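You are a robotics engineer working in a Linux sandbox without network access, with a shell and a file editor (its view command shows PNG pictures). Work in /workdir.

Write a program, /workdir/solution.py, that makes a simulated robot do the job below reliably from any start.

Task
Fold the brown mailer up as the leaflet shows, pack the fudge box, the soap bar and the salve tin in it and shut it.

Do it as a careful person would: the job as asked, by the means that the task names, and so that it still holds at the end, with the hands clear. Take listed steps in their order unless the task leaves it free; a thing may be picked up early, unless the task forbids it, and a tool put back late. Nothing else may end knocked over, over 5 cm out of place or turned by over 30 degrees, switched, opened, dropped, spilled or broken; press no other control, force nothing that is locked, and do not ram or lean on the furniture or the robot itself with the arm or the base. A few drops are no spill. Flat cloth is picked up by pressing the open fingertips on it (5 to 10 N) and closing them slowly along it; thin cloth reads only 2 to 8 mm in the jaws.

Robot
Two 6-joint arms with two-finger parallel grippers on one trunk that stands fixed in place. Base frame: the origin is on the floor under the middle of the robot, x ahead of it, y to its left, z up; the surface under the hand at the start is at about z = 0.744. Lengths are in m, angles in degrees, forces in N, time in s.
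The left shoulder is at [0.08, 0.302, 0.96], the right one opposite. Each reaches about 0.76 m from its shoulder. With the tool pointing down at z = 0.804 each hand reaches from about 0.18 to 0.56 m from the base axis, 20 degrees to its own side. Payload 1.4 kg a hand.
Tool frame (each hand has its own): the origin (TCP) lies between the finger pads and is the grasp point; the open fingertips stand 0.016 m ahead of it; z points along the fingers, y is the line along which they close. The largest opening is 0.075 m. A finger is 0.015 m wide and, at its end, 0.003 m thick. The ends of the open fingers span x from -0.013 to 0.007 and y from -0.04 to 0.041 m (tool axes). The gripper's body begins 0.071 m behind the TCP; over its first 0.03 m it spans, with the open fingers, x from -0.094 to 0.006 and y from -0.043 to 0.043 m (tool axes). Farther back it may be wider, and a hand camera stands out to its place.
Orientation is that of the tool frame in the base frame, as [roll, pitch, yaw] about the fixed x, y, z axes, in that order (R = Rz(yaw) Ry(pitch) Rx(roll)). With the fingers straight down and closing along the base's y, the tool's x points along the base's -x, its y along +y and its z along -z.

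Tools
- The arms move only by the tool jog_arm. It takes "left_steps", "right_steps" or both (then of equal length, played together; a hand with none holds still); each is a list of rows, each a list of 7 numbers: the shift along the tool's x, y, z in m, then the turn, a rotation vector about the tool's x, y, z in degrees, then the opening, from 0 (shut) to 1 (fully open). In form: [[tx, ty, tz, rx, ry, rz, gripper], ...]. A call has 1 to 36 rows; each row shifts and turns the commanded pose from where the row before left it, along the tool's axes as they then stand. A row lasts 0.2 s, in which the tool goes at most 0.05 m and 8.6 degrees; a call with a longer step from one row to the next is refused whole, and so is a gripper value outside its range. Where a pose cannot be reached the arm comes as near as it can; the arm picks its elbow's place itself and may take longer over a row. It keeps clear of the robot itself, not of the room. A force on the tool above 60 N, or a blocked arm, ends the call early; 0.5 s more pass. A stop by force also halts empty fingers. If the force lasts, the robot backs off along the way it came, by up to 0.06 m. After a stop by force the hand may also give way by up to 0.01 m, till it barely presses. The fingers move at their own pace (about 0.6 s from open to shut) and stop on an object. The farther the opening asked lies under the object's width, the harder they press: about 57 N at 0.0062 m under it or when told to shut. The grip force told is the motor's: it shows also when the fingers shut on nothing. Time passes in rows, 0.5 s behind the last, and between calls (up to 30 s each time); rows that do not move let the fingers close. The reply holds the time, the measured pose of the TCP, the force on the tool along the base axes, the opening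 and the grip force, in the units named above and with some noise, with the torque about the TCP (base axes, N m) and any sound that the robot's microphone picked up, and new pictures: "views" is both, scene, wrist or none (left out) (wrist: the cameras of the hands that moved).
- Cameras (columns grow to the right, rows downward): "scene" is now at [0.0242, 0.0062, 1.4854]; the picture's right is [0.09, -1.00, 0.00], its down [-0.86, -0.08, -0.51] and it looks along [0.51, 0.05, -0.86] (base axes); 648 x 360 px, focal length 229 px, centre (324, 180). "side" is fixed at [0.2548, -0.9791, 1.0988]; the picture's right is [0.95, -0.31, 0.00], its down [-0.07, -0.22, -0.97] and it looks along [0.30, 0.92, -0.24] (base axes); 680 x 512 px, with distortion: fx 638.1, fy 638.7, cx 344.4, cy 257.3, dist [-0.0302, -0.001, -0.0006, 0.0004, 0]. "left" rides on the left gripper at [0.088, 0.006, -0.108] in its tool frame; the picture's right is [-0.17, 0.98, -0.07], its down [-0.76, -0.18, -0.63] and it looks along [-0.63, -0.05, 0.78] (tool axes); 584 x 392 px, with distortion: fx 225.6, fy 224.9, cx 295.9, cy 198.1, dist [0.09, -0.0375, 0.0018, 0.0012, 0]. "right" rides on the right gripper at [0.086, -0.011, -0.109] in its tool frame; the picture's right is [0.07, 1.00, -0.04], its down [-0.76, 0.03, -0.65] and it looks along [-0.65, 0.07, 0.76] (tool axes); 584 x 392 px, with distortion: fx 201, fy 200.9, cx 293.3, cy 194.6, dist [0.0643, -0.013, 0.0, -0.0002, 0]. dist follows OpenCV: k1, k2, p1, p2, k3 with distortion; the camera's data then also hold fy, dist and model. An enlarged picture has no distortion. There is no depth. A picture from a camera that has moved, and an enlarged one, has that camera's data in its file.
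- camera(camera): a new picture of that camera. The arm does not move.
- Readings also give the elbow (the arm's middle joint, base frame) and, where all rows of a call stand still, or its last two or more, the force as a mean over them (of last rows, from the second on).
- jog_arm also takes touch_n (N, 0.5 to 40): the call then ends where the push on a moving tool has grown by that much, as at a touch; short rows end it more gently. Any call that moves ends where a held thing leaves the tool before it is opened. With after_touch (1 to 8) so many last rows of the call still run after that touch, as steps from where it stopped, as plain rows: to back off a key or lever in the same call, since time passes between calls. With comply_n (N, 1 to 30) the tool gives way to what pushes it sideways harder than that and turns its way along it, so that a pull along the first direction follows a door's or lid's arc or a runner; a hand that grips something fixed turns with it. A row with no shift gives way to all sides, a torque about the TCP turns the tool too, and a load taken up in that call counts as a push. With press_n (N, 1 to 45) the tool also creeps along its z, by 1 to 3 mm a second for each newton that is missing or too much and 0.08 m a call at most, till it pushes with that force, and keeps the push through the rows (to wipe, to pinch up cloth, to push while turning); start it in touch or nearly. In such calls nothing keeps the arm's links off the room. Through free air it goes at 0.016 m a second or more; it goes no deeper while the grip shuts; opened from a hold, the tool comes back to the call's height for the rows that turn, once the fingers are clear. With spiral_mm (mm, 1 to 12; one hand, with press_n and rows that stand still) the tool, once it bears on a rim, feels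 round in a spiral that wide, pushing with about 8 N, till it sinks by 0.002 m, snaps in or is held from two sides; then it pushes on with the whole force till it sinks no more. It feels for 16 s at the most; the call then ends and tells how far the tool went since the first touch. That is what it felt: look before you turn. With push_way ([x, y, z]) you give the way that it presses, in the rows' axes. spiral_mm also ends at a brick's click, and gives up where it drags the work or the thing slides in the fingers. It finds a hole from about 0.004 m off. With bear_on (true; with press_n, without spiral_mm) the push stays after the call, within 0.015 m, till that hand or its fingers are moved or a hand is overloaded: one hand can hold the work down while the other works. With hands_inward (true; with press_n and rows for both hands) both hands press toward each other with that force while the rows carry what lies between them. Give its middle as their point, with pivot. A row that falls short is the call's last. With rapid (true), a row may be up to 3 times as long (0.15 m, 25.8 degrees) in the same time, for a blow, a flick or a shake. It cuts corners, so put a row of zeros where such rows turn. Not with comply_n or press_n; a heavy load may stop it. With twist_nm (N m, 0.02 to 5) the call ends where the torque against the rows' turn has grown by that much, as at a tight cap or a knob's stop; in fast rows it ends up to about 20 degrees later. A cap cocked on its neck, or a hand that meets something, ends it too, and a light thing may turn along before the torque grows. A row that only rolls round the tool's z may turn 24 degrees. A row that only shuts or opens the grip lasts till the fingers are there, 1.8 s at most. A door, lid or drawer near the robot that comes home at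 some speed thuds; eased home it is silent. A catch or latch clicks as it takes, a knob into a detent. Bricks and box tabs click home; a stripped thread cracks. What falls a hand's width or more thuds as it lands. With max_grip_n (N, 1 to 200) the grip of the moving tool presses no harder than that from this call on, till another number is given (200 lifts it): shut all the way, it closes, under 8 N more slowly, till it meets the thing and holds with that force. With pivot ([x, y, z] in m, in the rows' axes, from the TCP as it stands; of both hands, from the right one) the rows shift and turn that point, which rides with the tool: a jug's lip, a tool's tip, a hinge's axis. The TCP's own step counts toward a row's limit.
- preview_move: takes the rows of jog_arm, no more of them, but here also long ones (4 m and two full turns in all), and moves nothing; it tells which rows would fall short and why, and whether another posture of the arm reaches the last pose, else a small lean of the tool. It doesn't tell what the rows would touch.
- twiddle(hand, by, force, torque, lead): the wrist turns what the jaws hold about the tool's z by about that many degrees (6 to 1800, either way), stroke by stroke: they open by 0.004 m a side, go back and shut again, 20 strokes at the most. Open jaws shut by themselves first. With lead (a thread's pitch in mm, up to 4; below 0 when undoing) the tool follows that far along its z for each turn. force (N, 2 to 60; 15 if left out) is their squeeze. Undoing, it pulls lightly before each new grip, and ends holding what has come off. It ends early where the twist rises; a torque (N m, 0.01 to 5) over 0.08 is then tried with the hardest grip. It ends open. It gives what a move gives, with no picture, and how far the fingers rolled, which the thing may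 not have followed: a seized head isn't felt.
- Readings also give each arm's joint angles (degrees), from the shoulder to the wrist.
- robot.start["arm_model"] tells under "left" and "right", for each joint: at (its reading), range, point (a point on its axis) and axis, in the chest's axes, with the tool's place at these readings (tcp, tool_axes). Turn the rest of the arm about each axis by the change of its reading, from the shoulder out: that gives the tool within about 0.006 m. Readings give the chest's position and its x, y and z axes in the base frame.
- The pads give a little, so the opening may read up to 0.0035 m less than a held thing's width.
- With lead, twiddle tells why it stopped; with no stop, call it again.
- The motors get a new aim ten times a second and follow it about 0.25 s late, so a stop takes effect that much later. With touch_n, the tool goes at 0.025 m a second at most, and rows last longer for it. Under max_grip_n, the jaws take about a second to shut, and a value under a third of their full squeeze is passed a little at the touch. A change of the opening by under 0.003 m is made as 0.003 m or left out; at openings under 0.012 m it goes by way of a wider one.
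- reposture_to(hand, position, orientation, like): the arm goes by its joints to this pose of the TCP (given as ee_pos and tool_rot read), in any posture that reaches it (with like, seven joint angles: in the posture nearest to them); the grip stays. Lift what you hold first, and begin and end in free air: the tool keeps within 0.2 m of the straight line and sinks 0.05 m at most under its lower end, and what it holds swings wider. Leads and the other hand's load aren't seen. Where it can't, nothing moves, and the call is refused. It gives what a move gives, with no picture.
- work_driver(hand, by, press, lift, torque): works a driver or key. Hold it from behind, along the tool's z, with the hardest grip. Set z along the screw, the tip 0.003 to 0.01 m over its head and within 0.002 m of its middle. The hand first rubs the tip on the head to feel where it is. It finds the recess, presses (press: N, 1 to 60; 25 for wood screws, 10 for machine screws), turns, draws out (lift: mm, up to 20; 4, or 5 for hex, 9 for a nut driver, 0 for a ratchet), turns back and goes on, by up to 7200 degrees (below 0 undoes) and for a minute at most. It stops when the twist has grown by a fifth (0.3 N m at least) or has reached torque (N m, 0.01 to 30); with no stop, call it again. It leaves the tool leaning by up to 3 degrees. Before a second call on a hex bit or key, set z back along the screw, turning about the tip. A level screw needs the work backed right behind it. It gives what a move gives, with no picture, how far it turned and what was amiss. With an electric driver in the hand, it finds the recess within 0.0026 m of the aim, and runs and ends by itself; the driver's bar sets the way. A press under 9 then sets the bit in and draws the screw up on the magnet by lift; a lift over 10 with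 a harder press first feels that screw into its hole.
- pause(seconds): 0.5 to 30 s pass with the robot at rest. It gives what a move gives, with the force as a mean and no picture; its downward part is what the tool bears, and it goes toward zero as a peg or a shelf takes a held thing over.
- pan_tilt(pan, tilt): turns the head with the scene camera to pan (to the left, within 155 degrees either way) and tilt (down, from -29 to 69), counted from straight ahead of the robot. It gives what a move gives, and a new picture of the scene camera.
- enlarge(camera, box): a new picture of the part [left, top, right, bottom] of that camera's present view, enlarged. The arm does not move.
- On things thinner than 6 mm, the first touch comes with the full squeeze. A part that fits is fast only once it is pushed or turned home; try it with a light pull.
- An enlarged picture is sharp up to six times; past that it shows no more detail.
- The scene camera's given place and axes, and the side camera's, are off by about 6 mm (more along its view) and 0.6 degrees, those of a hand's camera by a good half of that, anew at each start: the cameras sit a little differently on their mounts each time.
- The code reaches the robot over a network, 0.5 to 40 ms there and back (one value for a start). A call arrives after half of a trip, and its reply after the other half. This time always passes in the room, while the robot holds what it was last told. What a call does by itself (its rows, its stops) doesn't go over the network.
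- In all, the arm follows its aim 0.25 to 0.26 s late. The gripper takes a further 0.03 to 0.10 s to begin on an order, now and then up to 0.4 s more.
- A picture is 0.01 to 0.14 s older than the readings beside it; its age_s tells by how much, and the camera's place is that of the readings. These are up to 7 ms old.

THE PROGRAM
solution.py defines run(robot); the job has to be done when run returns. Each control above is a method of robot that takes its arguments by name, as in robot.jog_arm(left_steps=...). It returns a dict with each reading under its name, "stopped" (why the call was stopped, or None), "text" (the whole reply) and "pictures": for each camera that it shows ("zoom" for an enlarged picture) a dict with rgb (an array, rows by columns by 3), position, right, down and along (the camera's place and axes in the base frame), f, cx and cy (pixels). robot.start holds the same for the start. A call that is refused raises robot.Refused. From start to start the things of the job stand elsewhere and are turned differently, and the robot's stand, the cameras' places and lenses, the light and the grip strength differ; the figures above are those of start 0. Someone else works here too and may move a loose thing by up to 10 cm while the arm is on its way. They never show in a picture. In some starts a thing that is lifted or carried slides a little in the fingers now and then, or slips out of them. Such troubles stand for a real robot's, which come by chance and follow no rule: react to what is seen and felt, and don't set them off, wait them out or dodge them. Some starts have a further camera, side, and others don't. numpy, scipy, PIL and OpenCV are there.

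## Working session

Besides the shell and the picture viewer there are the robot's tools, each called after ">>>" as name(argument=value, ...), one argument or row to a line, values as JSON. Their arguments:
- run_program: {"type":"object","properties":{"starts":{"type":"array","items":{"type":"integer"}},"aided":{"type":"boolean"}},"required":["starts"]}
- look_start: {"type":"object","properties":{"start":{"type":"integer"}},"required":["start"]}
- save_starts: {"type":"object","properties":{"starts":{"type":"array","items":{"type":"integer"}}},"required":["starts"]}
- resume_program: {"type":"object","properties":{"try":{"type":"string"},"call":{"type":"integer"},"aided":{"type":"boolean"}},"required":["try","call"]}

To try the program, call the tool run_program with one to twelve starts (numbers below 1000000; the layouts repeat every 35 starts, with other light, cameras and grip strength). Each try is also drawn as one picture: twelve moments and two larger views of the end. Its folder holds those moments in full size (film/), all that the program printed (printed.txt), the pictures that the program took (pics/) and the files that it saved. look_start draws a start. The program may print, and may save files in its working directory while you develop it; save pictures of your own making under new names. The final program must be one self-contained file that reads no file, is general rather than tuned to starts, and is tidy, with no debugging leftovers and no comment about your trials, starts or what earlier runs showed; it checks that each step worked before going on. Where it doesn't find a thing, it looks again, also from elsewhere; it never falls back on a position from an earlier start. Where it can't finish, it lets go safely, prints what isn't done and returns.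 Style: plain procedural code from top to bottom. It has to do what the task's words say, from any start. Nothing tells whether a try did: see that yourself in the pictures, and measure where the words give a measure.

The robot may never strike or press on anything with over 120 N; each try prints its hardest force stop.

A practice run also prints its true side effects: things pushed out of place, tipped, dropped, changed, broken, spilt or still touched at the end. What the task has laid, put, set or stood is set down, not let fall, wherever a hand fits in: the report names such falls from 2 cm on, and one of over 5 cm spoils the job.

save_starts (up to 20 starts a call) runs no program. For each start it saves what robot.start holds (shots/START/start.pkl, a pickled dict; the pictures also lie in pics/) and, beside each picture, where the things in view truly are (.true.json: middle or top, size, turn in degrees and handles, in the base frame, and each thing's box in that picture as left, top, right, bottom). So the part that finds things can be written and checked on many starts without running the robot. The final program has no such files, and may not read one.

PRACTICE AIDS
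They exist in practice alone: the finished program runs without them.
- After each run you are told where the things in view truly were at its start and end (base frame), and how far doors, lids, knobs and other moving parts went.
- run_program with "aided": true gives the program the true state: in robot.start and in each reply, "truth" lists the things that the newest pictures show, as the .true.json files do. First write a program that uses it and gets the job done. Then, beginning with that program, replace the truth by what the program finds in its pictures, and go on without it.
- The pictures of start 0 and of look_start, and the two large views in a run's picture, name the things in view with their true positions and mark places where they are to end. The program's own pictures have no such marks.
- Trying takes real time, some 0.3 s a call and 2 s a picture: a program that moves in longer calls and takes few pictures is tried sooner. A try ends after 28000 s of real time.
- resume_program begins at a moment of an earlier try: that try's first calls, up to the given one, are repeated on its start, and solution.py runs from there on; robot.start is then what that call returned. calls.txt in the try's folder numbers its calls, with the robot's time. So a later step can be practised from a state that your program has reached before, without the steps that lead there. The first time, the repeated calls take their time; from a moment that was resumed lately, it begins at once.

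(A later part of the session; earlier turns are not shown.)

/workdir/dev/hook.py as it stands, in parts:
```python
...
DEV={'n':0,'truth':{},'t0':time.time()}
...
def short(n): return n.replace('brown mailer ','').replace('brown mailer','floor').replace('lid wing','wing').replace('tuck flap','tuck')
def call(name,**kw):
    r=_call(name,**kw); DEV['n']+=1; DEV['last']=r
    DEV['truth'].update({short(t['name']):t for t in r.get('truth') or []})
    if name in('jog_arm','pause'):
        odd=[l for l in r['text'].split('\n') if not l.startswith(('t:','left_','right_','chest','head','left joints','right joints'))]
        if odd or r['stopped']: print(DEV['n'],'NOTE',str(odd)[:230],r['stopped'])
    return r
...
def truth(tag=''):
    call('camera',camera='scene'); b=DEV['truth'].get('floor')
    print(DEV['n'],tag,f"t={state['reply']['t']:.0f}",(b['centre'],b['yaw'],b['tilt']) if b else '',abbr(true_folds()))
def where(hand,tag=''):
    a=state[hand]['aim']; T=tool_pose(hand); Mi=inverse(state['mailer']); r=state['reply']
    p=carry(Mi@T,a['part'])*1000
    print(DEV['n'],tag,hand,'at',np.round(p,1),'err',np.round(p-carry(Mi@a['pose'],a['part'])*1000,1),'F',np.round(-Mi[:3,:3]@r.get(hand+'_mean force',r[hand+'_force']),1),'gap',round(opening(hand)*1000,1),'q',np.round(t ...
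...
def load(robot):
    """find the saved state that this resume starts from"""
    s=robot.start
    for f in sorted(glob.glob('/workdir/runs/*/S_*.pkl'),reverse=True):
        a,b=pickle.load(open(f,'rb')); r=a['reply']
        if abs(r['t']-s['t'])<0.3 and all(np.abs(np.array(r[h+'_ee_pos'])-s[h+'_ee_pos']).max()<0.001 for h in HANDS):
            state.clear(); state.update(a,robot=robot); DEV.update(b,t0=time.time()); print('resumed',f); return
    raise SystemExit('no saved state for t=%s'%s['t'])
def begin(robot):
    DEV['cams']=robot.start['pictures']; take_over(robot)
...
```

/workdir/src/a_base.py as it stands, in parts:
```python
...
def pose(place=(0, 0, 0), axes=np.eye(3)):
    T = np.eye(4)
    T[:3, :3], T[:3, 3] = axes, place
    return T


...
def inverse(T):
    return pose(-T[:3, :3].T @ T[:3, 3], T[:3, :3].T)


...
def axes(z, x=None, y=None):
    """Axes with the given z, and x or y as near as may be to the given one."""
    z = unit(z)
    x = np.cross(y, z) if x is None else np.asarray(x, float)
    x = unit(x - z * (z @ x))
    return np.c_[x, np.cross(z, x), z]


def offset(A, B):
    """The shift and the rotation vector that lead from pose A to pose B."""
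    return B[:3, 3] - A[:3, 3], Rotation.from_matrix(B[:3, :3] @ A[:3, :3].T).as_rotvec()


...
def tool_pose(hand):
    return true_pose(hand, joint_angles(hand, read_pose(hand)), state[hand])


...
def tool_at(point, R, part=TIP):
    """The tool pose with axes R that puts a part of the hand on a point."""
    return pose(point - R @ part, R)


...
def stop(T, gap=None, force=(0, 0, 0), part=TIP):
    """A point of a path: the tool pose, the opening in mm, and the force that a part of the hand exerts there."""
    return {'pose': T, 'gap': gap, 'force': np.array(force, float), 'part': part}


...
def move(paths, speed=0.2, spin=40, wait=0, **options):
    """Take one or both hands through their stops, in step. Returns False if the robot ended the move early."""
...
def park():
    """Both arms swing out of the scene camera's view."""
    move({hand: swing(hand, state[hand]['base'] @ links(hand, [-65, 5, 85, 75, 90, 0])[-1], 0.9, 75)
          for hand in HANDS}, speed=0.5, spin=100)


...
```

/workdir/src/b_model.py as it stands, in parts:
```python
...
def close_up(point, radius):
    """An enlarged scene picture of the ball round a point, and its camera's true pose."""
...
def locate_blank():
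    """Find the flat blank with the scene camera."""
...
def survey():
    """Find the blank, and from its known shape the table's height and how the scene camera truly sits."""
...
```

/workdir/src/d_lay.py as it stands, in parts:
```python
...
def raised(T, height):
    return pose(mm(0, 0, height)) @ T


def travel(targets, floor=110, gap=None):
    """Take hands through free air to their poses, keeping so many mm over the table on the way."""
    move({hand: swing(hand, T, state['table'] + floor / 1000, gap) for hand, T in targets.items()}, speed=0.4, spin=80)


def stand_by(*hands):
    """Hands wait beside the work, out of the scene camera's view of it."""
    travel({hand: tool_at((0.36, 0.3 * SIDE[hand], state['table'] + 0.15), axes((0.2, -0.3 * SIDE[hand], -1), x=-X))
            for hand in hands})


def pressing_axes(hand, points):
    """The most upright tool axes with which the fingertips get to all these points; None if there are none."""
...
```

>>> run_program(
  starts=[8],
  aided=true,
)

```text
start 8: the program crashed; ended at 152 s after 86 calls; force stops 0; side effects: none; picture: runs/019_start8/film.png
truly, at the start (base frame, m): brown mailer middle [0.368, 0.042, 0.74], turned 1.0 degrees; fudge box middle [0.269, 0.498, 0.75], turned 164.0 degrees; brown mailer inside top [0.368, 0.046, 0.742], turned 1.0 degrees; soap bar middle [0.511, 0.309, 0.749], turned 45.0 degrees; salve tin middle [0.492, -0.259, 0.748], turned 139.0 degrees; brown mailer left front ear middle [0.248, -0.05, 0.74], turned to -0.0 degrees (shut 90.0, open 0.0); brown mailer left outer wall middle [0.237, 0.04, 0.74], turned to -0.0 degrees (shut 90.0, open 0.0); brown mailer front wall middle [0.369, -0.049, 0.74], turned to 0.0 degrees (shut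 90.0, open 0.0); brown mailer left wall top middle [0.201, 0.039, 0.74], turned to -0.0 degrees (shut 90.0, open 0.0); brown mailer left inner wall middle [0.166, 0.038, 0.74], turned to -0.0 degrees (shut 90.0, open 0.0); brown mailer left back ear middle [0.245, 0.13, 0.74], turned to 0.0 degrees (shut 90.0, open 0.0); brown mailer lid middle [0.364, 0.223, 0.74], turned to -0.0 degrees (shut 90.0, open 0.0); brown mailer back wall middle [0.366, 0.134, 0.74], turned to -0.0 degrees (shut 90.0, open 0.0); brown mailer left lid wing middle [0.253, 0.222, 0.74], turned to 0.0 degrees (shut 90.0, open 0.0); brown mailer tuck flap middle [0.363, 0.31, 0.74], turned to -0.0 degrees (shut 90.0, open 0.0); brown mailer right front ear middle [0.491, -0.046, 0.74], turned to -0.0 degrees (shut 90.0, open 0.0)
truly, at the end (base frame, m): brown mailer middle [0.379, -0.02, 0.74], turned -78.0 degrees; fudge box middle [0.269, 0.498, 0.75], turned 164.0 degrees; brown mailer inside top [0.383, -0.019, 0.742], turned -78.0 degrees; soap bar middle [0.529, 0.31, 0.749], turned 54.0 degrees; salve tin middle [0.487, -0.273, 0.748], turned 146.0 degrees; brown mailer right inner wall middle [0.422, -0.217, 0.74], turned to 0.0 degrees (shut 90.0, open 0.0); brown mailer left inner wall middle [0.336, 0.178, 0.741], turned to 0.0 degrees (shut 90.0, open 0.0); brown mailer right wall top middle [0.414, -0.183, 0.74], turned to 0.0 degrees (shut 90.0, open 0.0); brown mailer left wall top middle [0.343, 0.143, 0.74], turned to 0.1 degrees (shut 90.0, open 0.0); brown mailer right front ear middle [0.316, -0.157, 0.74], turned to 0.1 degrees (shut 90.0, open 0.0); brown mailer right outer wall middle [0.407, -0.148, 0.74], turned to 0.0 degrees (shut 90.0, open 0.0); brown mailer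 left outer wall middle [0.351, 0.108, 0.74], turned to 0.0 degrees (shut 90.0, open 0.0); brown mailer left back ear middle [0.441, 0.118, 0.74], turned to 0.1 degrees (shut 90.0, open 0.0); brown mailer left front ear middle [0.265, 0.08, 0.74], turned to 0.0 degrees (shut 90.0, open 0.0); brown mailer right back ear middle [0.493, -0.119, 0.74], turned to 0.0 degrees (shut 90.0, open 0.0); brown mailer left lid wing middle [0.533, 0.128, 0.74], turned to 0.2 degrees (shut 90.0, open 0.0)
truly, parts that move: brown mailer left front ear turns from 90 (shut) to 0 (open) degrees: -0 at the start, -0 to -0 on the way, 0 at the end; brown mailer left outer wall turns from 90 (shut) to 0 (open) degrees: -0 at the start, -0 to -0 on the way, 0 at the end; brown mailer front wall turns from 90 (shut) to 0 (open) degrees: 0 at the start, 0 to 0.1 on the way, 0.1 at the end; brown mailer left wall top turns from 90 (shut) to 0 (open) degrees: -0 at the start, -0 to 0.1 on the way, 0.1 at the end; brown mailer left inner wall turns from 90 (shut) to 0 (open) degrees: -0 at the start, -0 to -0 on the way, 0 at the end; brown mailer left back ear turns from 90 (shut) to 0 (open) degrees: 0 at the start, 0 to 0.3 on the way, 0.1 at the end; brown mailer lid turns from 90 (shut) to 0 (open) degrees: -0 at the start, -0 to -0 on the way, -0 at the end; brown mailer back wall turns from 90 (shut) to 0 (open) degrees: -0 at the start, -0 to -0 on the way, -0 at the end
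  1.9  0.  -0.1  0.1]
  rest err [-1.3  0.4 -0.3  0.   0.1  0.1]
  rest err [-0.1 -0.2  0.6 -0.   0.3 -0.1]
  rest err [-1.9 -1.6  0.2 -0.2  0.2 -0.4]
20 blank [0.3704 0.0525 0.7346] 1.0 true [0.368, 0.042, 0.74] 1.0 t=35
left 12 rms [0.49 0.88 0.5  0.06 0.09 0.11] [-0.001   0.1026  1.1378 -1.6033 -0.755  -1.9257] [ 0.0021 -0.0046 -0.001 ]
  rest err [-1.6  0.6 -2.6  0.1  0.   0.2]
  rest err [ 0.1 -3.6 -2.7 -0.1  0.5 -0.3]
  rest err [-0.9 -0.1 -1.4 -0.1 -0.   0.1]
  rest err [ 0.8 -0.1  0.3 -0.   0.1 -0.1]
  rest err [-1.  -0.9 -0.1  0.1 -0.  -0.1]
  rest err [ 0.8 -1.  -0.8 -0.   0.3 -0.1]
  rest err [-0.5  0.2 -0.5 -0.1 -0.1  0.1]
  rest err [-0.4  1.1 -0.3 -0.1  0.1  0.1]
  rest err [-2.8  1.7 -0.3 -0.1  0.1  0.2]
  rest err [ 0.1 -1.8 -2.6 -0.3  0.3  0.2]
  rest err [-0.2 -1.  -5.6 -0.2  0.4 -0. ]
  rest err [-0.5 -0.   0.7  0.1  0.1 -0.2]
35 blank [0.3704 0.0525 0.7346] 1.0 true [0.368, 0.042, 0.74] 1.0 t=67
right 12 rms [1.3  0.77 0.47 0.11 0.14 0.2 ] [-0.0119  0.2705 -0.657   3.3134 -2.0467  2.3516] [-0.0039 -0.0065  0.0081]
SAVED cal at call 36 t=70 real=71
38 blank [0.3704 0.0525 0.7346] 1.0 true [0.368, 0.042, 0.74] 1.0 t=70
43 blank [0.388  0.0112 0.7346] -11.2 true [0.385, 0.0, 0.74] -11.0 t=80
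48 blank [ 0.387  -0.0086  0.7346] -22.3 true [0.384, -0.019, 0.74] -22.0 t=88
53 blank [ 0.3839 -0.0194  0.7346] -32.0 true [0.381, -0.03, 0.74] -32.0 t=96
58 blank [ 0.3772 -0.0246  0.7346] -56.9 true [0.375, -0.035, 0.74] -57.0 t=105
63 blank [ 0.3792 -0.0179  0.7346] -66.8 true [0.377, -0.029, 0.74] -67.0 t=112
68 blank [ 0.3802 -0.0135  0.7346] -72.0 true [0.378, -0.024, 0.74] -72.0 t=120
73 blank [ 0.38   -0.012   0.7346] -74.1 true [0.377, -0.023, 0.74] -74.0 t=128
78 blank [ 0.3813 -0.0099  0.7346] -76.2 true [0.379, -0.021, 0.74] -76.0 t=136
83 blank [ 0.381  -0.0089  0.7346] -77.5 true [0.378, -0.02, 0.74] -77.0 t=144
Traceback (most recent call last):
  File "solution.py", line 18, in run
    lay_square()
    ~~~~~~~~~~^^
  File "/workdir/src/d_lay.py", line 72, in lay_square
    require(False, 'the flat mailer cannot be laid square')
    ~~~~~~~^^^^^^^^^^^^^^^^^^^^^^^^^^^^^^^^^^^^^^^^^^^^^^^^
  File "/workdir/src/a_base.py", line 93, in require
    raise RuntimeError(trouble)
RuntimeError: the flat mailer cannot be laid square
```

```bash
cd /workdir && cat > solution.py <<'EOF'
exec(open('/workdir/dev/hook.py').read())
def run(robot):
    load(robot); h='left'
    H=tool_at(on(0,-30,3),axes((0.1,0.5,-1),x=-X))
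    travel({'right':raised(H,50)},gap=60); move({'right':[stop(H),stop(H,force=-30*Z)]})
    for name,R in (('flat',axes(-Z,x=-X)),('+y25',axes((0.46,0,-1),x=-X)),('-y15',axes((-0.27,0,-1),x=-X)),('x5',axes((0,-0.09,-1),x=-X)),('x25',axes((0,-0.46,-1),x=-X)),('x45',axes((0,-1,-1),x=-X))):
        A,B=[tool_at(on(x,130,3),R) for x in (-35,35)]
        travel({h:raised(A,30)},floor=30,gap=0)
        move({h:[stop(A),stop(A,force=-10*Z),stop(B,force=-10*Z)]},speed=0.05,wait=0.6); where(h,name)
        move({h:[stop(A,force=-10*Z)]},speed=0.05,wait=0.6); where(h,name)
        move({h:[stop(A),stop(raised(A,30))]})
    truth()
EOF
```

```text
(no output)
```

>>> resume_program(
  try="019_start8",
  call=36,
  aided=true,
)

```text
start 8: the program ran to its end; ended at 122 s after 27 calls; force stops 0; side effects: farm box is still touched; farm box lid is still touched; picture: runs/020_start8/film.png
truly, at the start (base frame, m): brown mailer middle [0.368, 0.042, 0.74], turned 1.0 degrees; fudge box middle [0.269, 0.498, 0.75], turned 164.0 degrees; brown mailer inside top [0.368, 0.046, 0.742], turned 1.0 degrees; soap bar middle [0.511, 0.309, 0.749], turned 45.0 degrees; salve tin middle [0.492, -0.259, 0.748], turned 139.0 degrees; brown mailer left front ear middle [0.248, -0.05, 0.74], turned to -0.0 degrees (shut 90.0, open 0.0); brown mailer left outer wall middle [0.237, 0.04, 0.74], turned to -0.0 degrees (shut 90.0, open 0.0); brown mailer front wall middle [0.369, -0.049, 0.74], turned to 0.0 degrees (shut 90.0, open 0.0); brown mailer left wall top middle [0.201, 0.039, 0.74], turned to -0.0 degrees (shut 90.0, open 0.0); brown mailer left inner wall middle [0.166, 0.038, 0.74], turned to -0.0 degrees (shut 90.0, open 0.0); brown mailer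 left back ear middle [0.245, 0.13, 0.74], turned to 0.0 degrees (shut 90.0, open 0.0); brown mailer lid middle [0.364, 0.223, 0.74], turned to -0.0 degrees (shut 90.0, open 0.0); brown mailer back wall middle [0.366, 0.134, 0.74], turned to -0.0 degrees (shut 90.0, open 0.0); brown mailer left lid wing middle [0.253, 0.222, 0.74], turned to 0.0 degrees (shut 90.0, open 0.0); brown mailer tuck flap middle [0.363, 0.31, 0.74], turned to -0.0 degrees (shut 90.0, open 0.0); brown mailer right front ear middle [0.491, -0.046, 0.74], turned to -0.0 degrees (shut 90.0, open 0.0)
truly, at the end (base frame, m): brown mailer middle [0.368, 0.042, 0.744], turned 1.0 degrees; fudge box middle [0.269, 0.498, 0.75], turned 164.0 degrees; brown mailer inside top [0.368, 0.046, 0.746], turned 1.0 degrees; soap bar middle [0.511, 0.309, 0.749], turned 45.0 degrees; salve tin middle [0.492, -0.259, 0.748], turned 139.0 degrees; brown mailer front wall middle [0.37, -0.049, 0.74], turned to 3.8 degrees (shut 90.0, open 0.0); brown mailer lid middle [0.365, 0.223, 0.76], turned to -0.1 degrees (shut 90.0, open 0.0); brown mailer left lid wing middle [0.254, 0.221, 0.76], turned to 0.1 degrees (shut 90.0, open 0.0); brown mailer back wall middle [0.366, 0.133, 0.751], turned to 1.6 degrees (shut 90.0, open 0.0); brown mailer left back ear middle [0.245, 0.129, 0.751], turned to 0.0 degrees (shut 90.0, open 0.0); brown mailer tuck flap middle [0.363, 0.308, 0.768], turned to 0.0 degrees (shut 90.0, open 0.0); brown mailer left front ear middle [0.248, -0.05, 0.74], turned to 0.0 degrees (shut 90.0, open 0.0); brown mailer left outer wall middle [0.237, 0.039, 0.745], turned to 0.7 degrees (shut 90.0, open 0.0); brown mailer right front ear middle [0.491, -0.046, 0.74], turned to 0.0 degrees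 (shut 90.0, open 0.0); brown mailer right outer wall middle [0.499, 0.044, 0.745], turned to 0.7 degrees (shut 90.0, open 0.0); brown mailer left wall top middle [0.201, 0.039, 0.745], turned to -0.0 degrees (shut 90.0, open 0.0)
truly, parts that move: brown mailer left front ear turns from 90 (shut) to 0 (open) degrees: -0 at the start, -0 to -0 on the way, 0 at the end; brown mailer left outer wall turns from 90 (shut) to 0 (open) degrees: -0 at the start, -0 to 0.7 on the way, 0.7 at the end; brown mailer front wall turns from 90 (shut) to 0 (open) degrees: 0 at the start, 0 to 3.8 on the way, 3.8 at the end; brown mailer left wall top turns from 90 (shut) to 0 (open) degrees: -0 at the start, -0 to -0 on the way, -0 at the end; brown mailer left inner wall turns from 90 (shut) to 0 (open) degrees: -0 at the start, -0 to -0 on the way, -0 at the end; brown mailer left back ear turns from 90 (shut) to 0 (open) degrees: 0 at the start, 0 to 0 on the way, 0 at the end; brown mailer lid turns from 90 (shut) to 0 (open) degrees: -0 at the start, -0.1 to -0 on the way, -0.1 at the end; brown mailer back wall turns from 90 (shut) to 0 (open) degrees: -0 at the start, -0 to 1.6 on the way, 1.6 at the end
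resumed /workdir/runs/019_start8/S_cal.pkl
40 flat left at [-32.  130.    1.3] err [-67.   -0.   -1.7] F [ 8.   2.4 -8.2] gap 0.0 q [ 20.  46. 100.  47.  85.  19.]
41 flat left at [-35.5 127.9   1.4] err [-0.5 -2.1 -1.6] F [-2.4  0.4 -7.9] gap 0.0 q [ 22.  34. 117.  29.  89.  22.]
44 NOTE ["left hand out of reach, approached as far as the arm can: row 5 (row 5: the arm would meet the robot's body; short by 0.017 m and 3.0 degrees)"] None
44 +y25 left at [-37.5 130.4   5.3] err [0. 0. 0.] F [  1.9  -0.8 -11.7] gap 0.0 q [ 29.  20. 144.  -4. 101.  27.]
45 NOTE ["left hand out of reach, approached as far as the arm can: row 1 (row 1: the arm would meet the robot's body; short by 0.018 m and 3.0 degrees)"] None
45 +y25 left at [-37.5 130.5   5.3] err [0. 0. 0.] F [  1.   -1.4 -12.6] gap 0.0 q [ 29.  20. 144.  -4. 101.  27.]
48 -y15 left at [-47.8 141.2   0.6] err [-82.8  11.2  -2.4] F [ 10.4   2.1 -10.8] gap 0.0 q [18. 63. 79. 72. 83. 16.]
49 -y15 left at [-51.5 139.1   0.9] err [-16.5   9.1  -2.1] F [ -4.2  -0.9 -15.8] gap 0.0 q [ 19.  48. 101.  51.  84.  18.]
52 x5 left at [-50.9 141.7   0.4] err [-85.9  11.7  -2.6] F [  6.1   2.5 -17.1] gap 0.0 q [ 17.  46. 103.  48.  81.  16.]
53 x5 left at [-54.5 139.9   0.5] err [-19.5   9.9  -2.5] F [ -1.5  -1.1 -19.6] gap 0.0 q [ 19.  33. 121.  29.  85.  20.]
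56 x25 left at [-51.4 142.    0.9] err [-86.4  12.   -2.1] F [  6.4   0.3 -17.9] gap 0.0 q [  7.  46. 108.  43.  64.   8.]
57 x25 left at [-55.2 140.1   1.1] err [-20.2  10.1  -1.9] F [ -2.1  -4.5 -20.6] gap 0.0 q [  8.  34. 126.  21.  65.  10.]
60 x45 left at [-50.5 141.3   1.3] err [-85.5  11.3  -1.7] F [ 11.3  -0.5 -19.1] gap 0.0 q [ -1.  52. 109.  42.  47.  -2.]
61 x45 left at [-53.6 140.    1. ] err [-18.6  10.   -2. ] F [ -1.9  -5.9 -18.1] gap 0.0 q [ -2.  41. 125.  20.  46.  -1.]
63  t=122 ([0.368, 0.042, 0.744], 1.0, 4) fw=4 bw=2
```

```bash
cd /workdir && cat > solution.py <<'EOF'
exec(open('/workdir/dev/hook.py').read())
import re
def preview(h,Ts):
    A=state[h]['order']; rows=[]
    for T in Ts:
        d,w=offset(np.eye(4),inverse(A)@T); rows.append([float(v) for v in (*d,*np.degrees(w),0)]); A=T
    return call('preview_move',**{h+'_steps':rows})['text']
def run(robot):
    load(robot); h='left'; zt=state['table']
    travel({h:tool_at((0.42,0.15,zt+0.15),axes(-Z,x=-X))},gap=0)
    first=True
    for name,R in (('down camback',axes(-Z,x=-X)),('out25 camback',axes((0.46,0,-1),x=-X)),('down camleft',axes(-Z,x=Y)),('out45 camleft',axes((1,0,-1),x=Y)),('out70 camleft',axes((1,0,-.36),x=Y)),('out60 az-45 camside',axes((0.61,-0.61,-.5),x=(1,1,0)))):
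        out=[]
        for y in (0.0,0.15,0.3):
          for z in (0.0,0.06):
            xs=np.arange(0.45,0.17,-0.01)
            t=preview(h,[tool_at((x,y,zt+z),R) for x in xs])
            if first: print(t[:400]); first=False
            m=re.search(r'rows? (\d+)[^:]*: ([a-zA-Z\' ]+)',t); out.append(f"y{y} z{z}: "+(f"{xs[int(m.group(1))-1]:.2f} {m.group(2)[-9:]}" if m else 'ok'))
        print(name,out)
    R=axes(-Z,x=-X); A,B=[tool_at(on(x,30,3),R) for x in (-20,60)]
    travel({h:raised(A,30)},floor=30,gap=0)
    move({h:[stop(A),stop(A,force=-10*Z),stop(B,force=-10*Z)]},speed=0.05,wait=0.6); where(h,'free')
    move({h:[stop(pose(-0.04*X)@A,force=-10*Z)]},speed=0.05,wait=0.6); where(h,'free')
    A=tool_pose(h); move({h:[stop(A),stop(raised(A,30))]}); stand_by(h); locate_blank()
    H=tool_at(on(0,0,3),axes((0.1,0.5,-1),x=-X))
    travel({'right':raised(H,50)},gap=0); move({'right':[stop(H),stop(H,force=-35*Z)]})
    for name,R in (('flat',axes(-Z,x=-X)),('x25',axes((0,-0.46,-1),x=-X)),('x45',axes((0,-1,-1),x=-X))):
        A=tool_at(on(0,110,3),R)
        travel({h:raised(A,30)},floor=30,gap=0); move({h:[stop(A),stop(A,force=-6*Z)]})
        for f in (6,12):
            move({h:[stop(A,force=-6*Z+f*Y)]},wait=0.6); where(h,name+str(f))
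        move({h:[stop(A),stop(raised(A,30))]})
    truth()
EOF
```

```text
(no output)
```

>>> resume_program(
  try="019_start8",
  call=36,
  aided=true,
)

```text
start 8: the program ran to its end; ended at 109 s after 62 calls; force stops 0; side effects: farm box is still touched; picture: runs/021_start8/film.png
truly, at the start (base frame, m): brown mailer middle [0.368, 0.042, 0.74], turned 1.0 degrees; fudge box middle [0.269, 0.498, 0.75], turned 164.0 degrees; brown mailer inside top [0.368, 0.046, 0.742], turned 1.0 degrees; soap bar middle [0.511, 0.309, 0.749], turned 45.0 degrees; salve tin middle [0.492, -0.259, 0.748], turned 139.0 degrees; brown mailer left front ear middle [0.248, -0.05, 0.74], turned to -0.0 degrees (shut 90.0, open 0.0); brown mailer left outer wall middle [0.237, 0.04, 0.74], turned to -0.0 degrees (shut 90.0, open 0.0); brown mailer front wall middle [0.369, -0.049, 0.74], turned to 0.0 degrees (shut 90.0, open 0.0); brown mailer left wall top middle [0.201, 0.039, 0.74], turned to -0.0 degrees (shut 90.0, open 0.0); brown mailer left inner wall middle [0.166, 0.038, 0.74], turned to -0.0 degrees (shut 90.0, open 0.0); brown mailer left back ear middle [0.245, 0.13, 0.74], turned to 0.0 degrees (shut 90.0, open 0.0); brown mailer lid middle [0.364, 0.223, 0.74], turned to -0.0 degrees (shut 90.0, open 0.0); brown mailer back wall middle [0.366, 0.134, 0.74], turned to -0.0 degrees (shut 90.0, open 0.0); brown mailer left lid wing middle [0.253, 0.222, 0.74], turned to 0.0 degrees (shut 90.0, open 0.0); brown mailer tuck flap middle [0.363, 0.31, 0.74], turned to -0.0 degrees (shut 90.0, open 0.0); brown mailer right front ear middle [0.491, -0.046, 0.74], turned to -0.0 degrees (shut 90.0, open 0.0)
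truly, at the end (base frame, m): brown mailer middle [0.374, 0.041, 0.74], turned 1.0 degrees; fudge box middle [0.269, 0.498, 0.75], turned 164.0 degrees; brown mailer inside top [0.374, 0.045, 0.742], turned 1.0 degrees; soap bar middle [0.515, 0.317, 0.749], turned 49.0 degrees; salve tin middle [0.492, -0.259, 0.748], turned 139.0 degrees; brown mailer back wall middle [0.372, 0.132, 0.74], turned to -0.0 degrees (shut 90.0, open 0.0); brown mailer lid middle [0.37, 0.222, 0.741], turned to 0.1 degrees (shut 90.0, open 0.0); brown mailer front wall middle [0.376, -0.05, 0.74], turned to 0.0 degrees (shut 90.0, open 0.0); brown mailer left outer wall middle [0.243, 0.038, 0.74], turned to 0.0 degrees (shut 90.0, open 0.0); brown mailer left back ear middle [0.251, 0.129, 0.74], turned to 0.1 degrees (shut 90.0, open 0.0); brown mailer left lid wing middle [0.259, 0.221, 0.741], turned to 0.1 degrees (shut 90.0, open 0.0); brown mailer right lid wing middle [0.481, 0.225, 0.741], turned to 0.1 degrees (shut 90.0, open 0.0); brown mailer right back ear middle [0.493, 0.133, 0.74], turned to 0.1 degrees (shut 90.0, open 0.0); brown mailer left front ear middle [0.254, -0.052, 0.74], turned to 0.0 degrees (shut 90.0, open 0.0); brown mailer right outer wall middle [0.505, 0.043, 0.74], turned to 0.0 degrees (shut 90.0, open 0.0); brown mailer tuck flap middle [0.368, 0.308, 0.741], turned to 0.0 degrees (shut 90.0, open 0.0)
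truly, parts that move: brown mailer left front ear turns from 90 (shut) to 0 (open) degrees: -0 at the start, -0 to -0 on the way, 0 at the end; brown mailer left outer wall turns from 90 (shut) to 0 (open) degrees: -0 at the start, -0 to -0 on the way, 0 at the end; brown mailer front wall turns from 90 (shut) to 0 (open) degrees: 0 at the start, 0 to 0 on the way, 0 at the end; brown mailer left wall top turns from 90 (shut) to 0 (open) degrees: -0 at the start, -0 to -0 on the way, -0 at the end; brown mailer left inner wall turns from 90 (shut) to 0 (open) degrees: -0 at the start, -0 to -0 on the way, 0 at the end; brown mailer left back ear turns from 90 (shut) to 0 (open) degrees: 0 at the start, 0 to 0.1 on the way, 0.1 at the end; brown mailer lid turns from 90 (shut) to 0 (open) degrees: -0 at the start, -0 to 0.2 on the way, 0.1 at the end; brown mailer back wall turns from 90 (shut) to 0 (open) degrees: -0 at the start, -0 to -0 on the way, -0 at the end
resumed /workdir/runs/019_start8/S_cal.pkl
left hand would fall short: row 21, 22, 23, 24, 25, 26, 27, 28, 29 (row 21: the arm would meet the robot's body; short by 0.006 m and 0.0 degrees; no clear posture reaches the last pose from here; it does with the tool turned by [-11.0, 11.0, 0.0] degrees about the base axes)
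down camback ["y0.0 z0.0: 0.25 ot's body", "y0.0 z0.06: 0.17 ot's body", "y0.15 z0.0: 0.25 ot's body", "y0.15 z0.06: 0.17 ot's body", "y0.3 z0.0: 0.25 ot's body", "y0.3 z0.06: 0.22 ot's body"]
out25 camback ["y0.0 z0.0: 0.31 ot's body", "y0.0 z0.06: 0.20 ot's body", "y0.15 z0.0: 0.31 ot's body", "y0.15 z0.06: 0.20 ot's body", "y0.3 z0.0: 0.31 ot's body", "y0.3 z0.06: 0.25 ot's body"]
down camleft ["y0.0 z0.0: 0.20 ot's body", "y0.0 z0.06: 0.18 ot's body", "y0.15 z0.0: 0.20 ot's body", "y0.15 z0.06: 0.18 ot's body", "y0.3 z0.0: 0.20 ot's body", "y0.3 z0.06: 0.18 ot's body"]
out45 camleft ["y0.0 z0.0: 0.32 ot's body", "y0.0 z0.06: 0.26 ot's body", "y0.15 z0.0: 0.32 ot's body", "y0.15 z0.06: 0.26 ot's body", 'y0.3 z0.0: 0.32 joint ', 'y0.3 z0.06: 0.33 joint ']
out70 camleft ["y0.0 z0.0: 0.40 ot's body", "y0.0 z0.06: 0.36 ot's body", "y0.15 z0.0: 0.42 ot's body", "y0.15 z0.06: 0.40 ot's body", 'y0.3 z0.0: 0.45 joint ', 'y0.3 z0.06: 0.45 joint ']
out60 az-45 camside ["y0.0 z0.0: 0.39 ot's body", "y0.0 z0.06: 0.31 ot's body", 'y0.15 z0.0: 0.40 joint ', 'y0.15 z0.06: 0.35 joint ', 'y0.3 z0.0: 0.45 joint ', 'y0.3 z0.06: 0.45 joint ']
75 free left at [13.7 37.1  0.6] err [-46.3   7.1  -2.4] F [  6.7  -0.3 -10.7] gap 0.0 q [30. 58. 75. 57. 86. 29.]
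76 free left at [-26.7  24.9   2.8] err [33.3 -5.8 -0.2] F [-4.8  0.5 -6.5] gap 0.0 q [ 38.  38. 108.  28.  93.  38.]
85 flat6 left at [ -1.9 115.2   1.3] err [-1.9  5.2 -1.7] F [ 1.6  4.6 -6.2] gap 0.0 q [ 23.  42. 104.  36.  91.  23.]
86 flat12 left at [ -1.7 143.9   1.4] err [-1.7 33.9 -1.6] F [-1.5  7.  -7.3] gap 0.0 q [ 22.  41. 105.  38.  97.  21.]
90 x256 left at [ -0.7 115.9   1.5] err [-0.7  5.9 -1.5] F [-0.   6.2 -7.2] gap 0.0 q [ 11.  39. 114.  23.  66.  12.]
91 x2512 left at [ -1.6 118.2   0.9] err [-1.6  8.2 -2.1] F [ 0.3  9.1 -9.2] gap 0.0 q [ 11.  39. 113.  24.  67.  12.]
95 x456 left at [ -2.3 114.9   1.7] err [-2.3  4.9 -1.3] F [-1.   3.8 -7.7] gap 0.0 q [  3.  45. 115.  19.  46.   4.]
96 x4512 left at [ -1.8 117.9   1. ] err [-1.8  7.9 -2. ] F [-0.9  7.7 -7.9] gap 0.0 q [  2.  45. 115.  19.  46.   4.]
98  t=109 ([0.374, 0.041, 0.74], 1.0, 0)
```

```bash
cd /workdir
cat > solution.py <<'EOF'
exec(open('/workdir/dev/hook.py').read())
def run(robot):
    begin(robot); DEV['truth'].update({short(t['name']):t for t in robot.start['truth']}); park(); survey()
    D={'scene':state['scene'],'head':state['head'],'mailer':state['mailer'],'truth':dict(DEV['truth'])}
    D['blank']=close_up(on(0,60,0),0.26)
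    for n in ('fudge box','soap bar','salve tin'): D[n]=close_up(np.array(DEV['truth'][n]['centre']),0.09)
    pickle.dump(D,open('D.pkl','wb'))
    P=on(0,30,3); h='left' if P[1]>0 else 'right'; b0=DEV['truth']['floor']['centre']; out=[]
    R=pressing_axes(h,[P]); A=tool_at(P,R)
    def mu():
        F=state['reply'][h+'_mean force']; out.append(round(float(np.hypot(*F[:2])/F[2]),2))
    travel({h:raised(A,50)},gap=0)
    move({h:[stop(A),stop(A,force=-15*Z),stop(pose(-0.04*SIDE[h]*Y)@A,force=-15*Z-12*SIDE[h]*Y)]},speed=0.05,wait=0.6); mu()
    call('camera',camera='scene'); out.append(round(1000*(DEV['truth']['floor']['centre'][1]-b0[1])))
    move({h:[stop(A,force=-15*Z+12*SIDE[h]*Y)]},speed=0.03,wait=0.6); mu()
    A=tool_pose(h); move({h:[stop(A),stop(raised(A,50))]})
    for p in ((-200,190),(200,190),(-190,-130),(190,-130),(0,-170)):
        P=on(*p,0)
        if 0.33<P[0]<0.55 and P[1]*SIDE[h]>-0.05 and pressing_axes(h,[P]) is not None:
            A=tool_at(P,pressing_axes(h,[P])); travel({h:raised(A,50)},floor=50); out.append('f')
            move({h:[stop(A),stop(A,force=-10*Z),stop(A,force=-10*Z+17*Y)]},speed=0.05,wait=0.6); mu()
            move({h:[stop(A,force=-10*Z-17*Y)]},speed=0.05,wait=0.6); mu()
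            A=tool_pose(h); move({h:[stop(A),stop(raised(A,50))]}); break
    print('MU',out)
EOF
```

```text
(no output)
```

>>> run_program(
  starts=[5,7,14,16,21,22,27,28,33,34],
  aided=true,
)

```text
start 5: the program ran to its end; ended at 25 s after 18 calls; force stops 0; side effects: none; picture: runs/022_start5/film.png
truly, at the start (base frame, m): brown mailer middle [0.406, -0.059, 0.741], turned 144.0 degrees; fudge box middle [0.447, 0.377, 0.75], turned 34.0 degrees; brown mailer inside top [0.404, -0.062, 0.743], turned 144.0 degrees; soap bar middle [0.28, 0.287, 0.75], turned 15.0 degrees; salve tin middle [0.315, -0.46, 0.749], turned 4.0 degrees; brown mailer right front ear middle [0.36, 0.085, 0.741], turned to -0.0 degrees (shut 90.0, open 0.0); brown mailer right wall top middle [0.271, 0.038, 0.741], turned to 0.0 degrees (shut 90.0, open 0.0); brown mailer right inner wall middle [0.242, 0.059, 0.741], turned to 0.0 degrees (shut 90.0, open 0.0); brown mailer right outer wall middle [0.3, 0.017, 0.741], turned to -0.0 degrees (shut 90.0, open 0.0); brown mailer back wall middle [0.353, -0.133, 0.741], turned to -0.0 degrees (shut 90.0, open 0.0); brown mailer right back ear middle [0.255, -0.061, 0.741], turned to 0.0 degrees (shut 90.0, open 0.0); brown mailer lid middle [0.3, -0.206, 0.741], turned to -0.0 degrees (shut 90.0, open 0.0); brown mailer right lid wing middle [0.21, -0.142, 0.741], turned to 0.0 degrees (shut 90.0, open 0.0); brown mailer front wall middle [0.459, 0.015, 0.741], turned to 0.0 degrees (shut 90.0, open 0.0); brown mailer left back ear middle [0.452, -0.203, 0.741], turned to 0.0 degrees (shut 90.0, open 0.0); brown mailer tuck flap middle [0.25, -0.276, 0.741], turned to -0.0 degrees (shut 90.0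, open 0.0)
truly, at the end (base frame, m): brown mailer middle [0.406, -0.065, 0.741], turned 145.0 degrees; fudge box middle [0.447, 0.377, 0.75], turned 34.0 degrees; brown mailer inside top [0.404, -0.068, 0.743], turned 145.0 degrees; soap bar middle [0.28, 0.287, 0.75], turned 15.0 degrees; salve tin middle [0.315, -0.46, 0.749], turned 4.0 degrees; brown mailer left lid wing middle [0.391, -0.278, 0.741], turned to 0.0 degrees (shut 90.0, open 0.0); leaflet middle [0.596, -0.443, 0.873], turned -115.0 degrees; brown mailer tuck flap middle [0.251, -0.283, 0.741], turned to 0.0 degrees (shut 90.0, open 0.0); brown mailer left back ear middle [0.453, -0.209, 0.741], turned to 0.2 degrees (shut 90.0, open 0.0); brown mailer lid middle [0.301, -0.213, 0.741], turned to -0.0 degrees (shut 90.0, open 0.0); brown mailer back wall middle [0.353, -0.14, 0.741], turned to 0.0 degrees (shut 90.0, open 0.0); brown mailer left inner wall middle [0.571, -0.182, 0.742], turned to 0.0 degrees (shut 90.0, open 0.0); brown mailer left wall top middle [0.542, -0.162, 0.741], turned to 0.0 degrees (shut 90.0, open 0.0); brown mailer left outer wall middle [0.513, -0.141, 0.741], turned to 0.1 degrees (shut 90.0, open 0.0); brown mailer right lid wing middle [0.21, -0.149, 0.741], turned to 0.0 degrees (shut 90.0, open 0.0); brown mailer right back ear middle [0.255, -0.068, 0.742], turned to 0.2 degrees (shut 90.0, open 0.0)
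truly, parts that move: brown mailer right front ear turns from 90 (shut) to 0 (open) degrees: -0 at the start, -0 to -0 on the way, 0 at the end; brown mailer right wall top turns from 90 (shut) to 0 (open) degrees: 0 at the start, 0 to 0 on the way, 0 at the end; brown mailer right inner wall turns from 90 (shut) to 0 (open) degrees: 0 at the start, 0 to 0 on the way, -0 at the end; brown mailer right outer wall turns from 90 (shut) to 0 (open) degrees: -0 at the start, -0 to 0.1 on the way, 0 at the end; brown mailer back wall turns from 90 (shut) to 0 (open) degrees: -0 at the start, -0 to -0 on the way, 0 at the end; brown mailer right back ear turns from 90 (shut) to 0 (open) degrees: 0 at the start, 0 to 0.2 on the way, 0.2 at the end; brown mailer lid turns from 90 (shut) to 0 (open) degrees: -0 at the start, -0.1 to -0 on the way, -0 at the end; brown mailer right lid wing turns from 90 (shut) to 0 (open) degrees: 0 at the start, 0 to 0 on the way, 0 at the end
MU [0.79, 3, 0.86, 'f', 0.91, 0.8]

start 7: the program ran to its end; ended at 25 s after 18 calls; force stops 0; side effects: none; picture: runs/022_start7/film.png
truly, at the start (base frame, m): brown mailer middle [0.43, -0.096, 0.749], turned 6.0 degrees; fudge box middle [0.646, 0.25, 0.758], turned -128.0 degrees; brown mailer inside top [0.429, -0.092, 0.751], turned 6.0 degrees; soap bar middle [0.499, 0.264, 0.758], turned -7.0 degrees; salve tin middle [0.378, -0.332, 0.757], turned 83.0 degrees; brown mailer left outer wall middle [0.3, -0.11, 0.749], turned to -0.0 degrees (shut 90.0, open 0.0); brown mailer left wall top middle [0.264, -0.114, 0.749], turned to 0.0 degrees (shut 90.0, open 0.0); brown mailer tuck flap middle [0.4, 0.17, 0.749], turned to -0.0 degrees (shut 90.0, open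 0.0); brown mailer left front ear middle [0.319, -0.199, 0.749], turned to -0.0 degrees (shut 90.0, open 0.0); brown mailer left inner wall middle [0.229, -0.118, 0.749], turned to 0.0 degrees (shut 90.0, open 0.0); brown mailer left back ear middle [0.299, -0.02, 0.749], turned to 0.0 degrees (shut 90.0, open 0.0); brown mailer lid middle [0.41, 0.085, 0.749], turned to -0.0 degrees (shut 90.0, open 0.0); brown mailer left lid wing middle [0.299, 0.073, 0.749], turned to 0.0 degrees (shut 90.0, open 0.0); brown mailer front wall middle [0.44, -0.186, 0.749], turned to 0.0 degrees (shut 90.0, open 0.0); brown mailer back wall middle [0.42, -0.005, 0.749], turned to -0.0 degrees (shut 90.0, open 0.0); brown mailer right lid wing middle [0.52, 0.097, 0.749], turned to 0.0 degrees (shut 90.0, open 0.0)
truly, at the end (base frame, m): brown mailer middle [0.405, -0.067, 0.749], turned 0.0 degrees; fudge box middle [0.646, 0.25, 0.758], turned -128.0 degrees; brown mailer inside top [0.405, -0.063, 0.751], turned 0.0 degrees; soap bar middle [0.505, 0.281, 0.758], turned -29.0 degrees; salve tin middle [0.378, -0.332, 0.757], turned 83.0 degrees; brown mailer front wall middle [0.405, -0.158, 0.749], turned to -0.0 degrees (shut 90.0, open 0.0); brown mailer right front ear middle [0.527, -0.157, 0.749], turned to 0.2 degrees (shut 90.0, open 0.0); brown mailer left front ear middle [0.284, -0.157, 0.749], turned to 0.3 degrees (shut 90.0, open 0.0); brown mailer right outer wall middle [0.536, -0.067, 0.749], turned to 0.0 degrees (shut 90.0, open 0.0); brown mailer left outer wall middle [0.274, -0.067, 0.749], turned to -0.0 degrees (shut 90.0, open 0.0); brown mailer right wall top middle [0.572, -0.067, 0.749], turned to -0.0 degrees (shut 90.0, open 0.0); brown mailer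 left wall top middle [0.238, -0.067, 0.749], turned to -0.0 degrees (shut 90.0, open 0.0); brown mailer right inner wall middle [0.607, -0.067, 0.749], turned to 0.0 degrees (shut 90.0, open 0.0); brown mailer left inner wall middle [0.203, -0.067, 0.749], turned to 0.0 degrees (shut 90.0, open 0.0); brown mailer back wall middle [0.405, 0.025, 0.749], turned to -0.0 degrees (shut 90.0, open 0.0); brown mailer right back ear middle [0.526, 0.024, 0.749], turned to 0.0 degrees (shut 90.0, open 0.0)
truly, parts that move: brown mailer left outer wall turns from 90 (shut) to 0 (open) degrees: -0 at the start, -0 to -0 on the way, -0 at the end; brown mailer left wall top turns from 90 (shut) to 0 (open) degrees: 0 at the start, 0 to 0 on the way, -0 at the end; brown mailer tuck flap turns from 90 (shut) to 0 (open) degrees: -0 at the start, -0 to -0 on the way, -0 at the end; brown mailer left front ear turns from 90 (shut) to 0 (open) degrees: -0 at the start, -0 to 0.3 on the way, 0.3 at the end; brown mailer left inner wall turns from 90 (shut) to 0 (open) degrees: 0 at the start, 0 to 0 on the way, 0 at the end; brown mailer left back ear turns from 90 (shut) to 0 (open) degrees: 0 at the start, 0 to 0 on the way, 0 at the end; brown mailer lid turns from 90 (shut) to 0 (open) degrees: -0 at the start, -0 to -0 on the way, -0 at the end; brown mailer left lid wing turns from 90 (shut) to 0 (open) degrees: 0 at the start, 0 to 0 on the way, 0 at the end
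MU [0.38, 87, 0.34, 'f', 0.53, 1.36]

start 14: the program ran to its end; ended at 25 s after 18 calls; force stops 0; side effects: none; picture: runs/022_start14/film.png
truly, at the start (base frame, m): brown mailer middle [0.372, 0.011, 0.747], turned -43.0 degrees; fudge box middle [0.382, 0.267, 0.756], turned -124.0 degrees; brown mailer inside top [0.374, 0.013, 0.748], turned -43.0 degrees; soap bar middle [0.337, 0.542, 0.755], turned 157.0 degrees; salve tin middle [0.351, -0.257, 0.755], turned -55.0 degrees; brown mailer front wall middle [0.31, -0.056, 0.747], turned to 0.0 degrees (shut 90.0, open 0.0); brown mailer left lid wing middle [0.414, 0.219, 0.747], turned to 0.0 degrees (shut 90.0, open 0.0); brown mailer left front ear middle [0.222, 0.027, 0.747], turned to -0.0 degrees (shut 90.0, open 0.0); brown mailer left back ear middle [0.344, 0.159, 0.747], turned to 0.0 degrees (shut 90.0, open 0.0); brown mailer right front ear middle [0.399, -0.138, 0.747], turned to -0.0 degrees (shut 90.0, open 0.0); brown mailer left inner wall middle [0.224, 0.148, 0.747], turned to 0.0 degrees (shut 90.0, open 0.0); brown mailer left outer wall middle [0.276, 0.1, 0.747], turned to -0.0 degrees (shut 90.0, open 0.0); brown mailer left wall top middle [0.25, 0.124, 0.747], turned to -0.0 degrees (shut 90.0, open 0.0); brown mailer right outer wall middle [0.468, -0.079, 0.747], turned to -0.0 degrees (shut 90.0, open 0.0); brown mailer lid middle [0.495, 0.143, 0.747], turned to -0.0 degrees (shut 90.0, open 0.0); brown mailer back wall middle [0.434, 0.078, 0.747], turned to -0.0 degrees (shut 90.0, open 0.0)
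truly, at the end (base frame, m): brown mailer middle [0.37, 0.048, 0.747], turned -49.0 degrees; fudge box middle [0.382, 0.268, 0.756], turned -120.0 degrees; brown mailer inside top [0.373, 0.051, 0.749], turned -49.0 degrees; soap bar middle [0.337, 0.542, 0.755], turned 157.0 degrees; salve tin middle [0.351, -0.257, 0.755], turned -55.0 degrees; brown mailer left back ear middle [0.358, 0.199, 0.747], turned to 0.2 degrees (shut 90.0, open 0.0); brown mailer left wall top middle [0.26, 0.174, 0.747], turned to -0.0 degrees (shut 90.0, open 0.0); brown mailer left outer wall middle [0.284, 0.147, 0.747], turned to 0.0 degrees (shut 90.0, open 0.0); brown mailer left inner wall middle [0.237, 0.2, 0.747], turned to 0.0 degrees (shut 90.0, open 0.0); brown mailer left lid wing middle [0.434, 0.252, 0.747], turned to 0.1 degrees (shut 90.0, open 0.0); brown mailer back wall middle [0.439, 0.109, 0.747], turned to -0.0 degrees (shut 90.0, open 0.0); brown mailer left front ear middle [0.222, 0.08, 0.747], turned to 0.2 degrees (shut 90.0, open 0.0); brown mailer lid middle [0.506, 0.168, 0.747], turned to 0.0 degrees (shut 90.0, open 0.0); brown mailer front wall middle [0.301, -0.012, 0.747], turned to 0.1 degrees (shut 90.0, open 0.0); brown mailer tuck flap middle [0.571, 0.225, 0.747], turned to 0.0 degrees (shut 90.0, open 0.0); brown mailer right back ear middle [0.518, 0.016, 0.747], turned to 0.0 degrees (shut 90.0, open 0.0)
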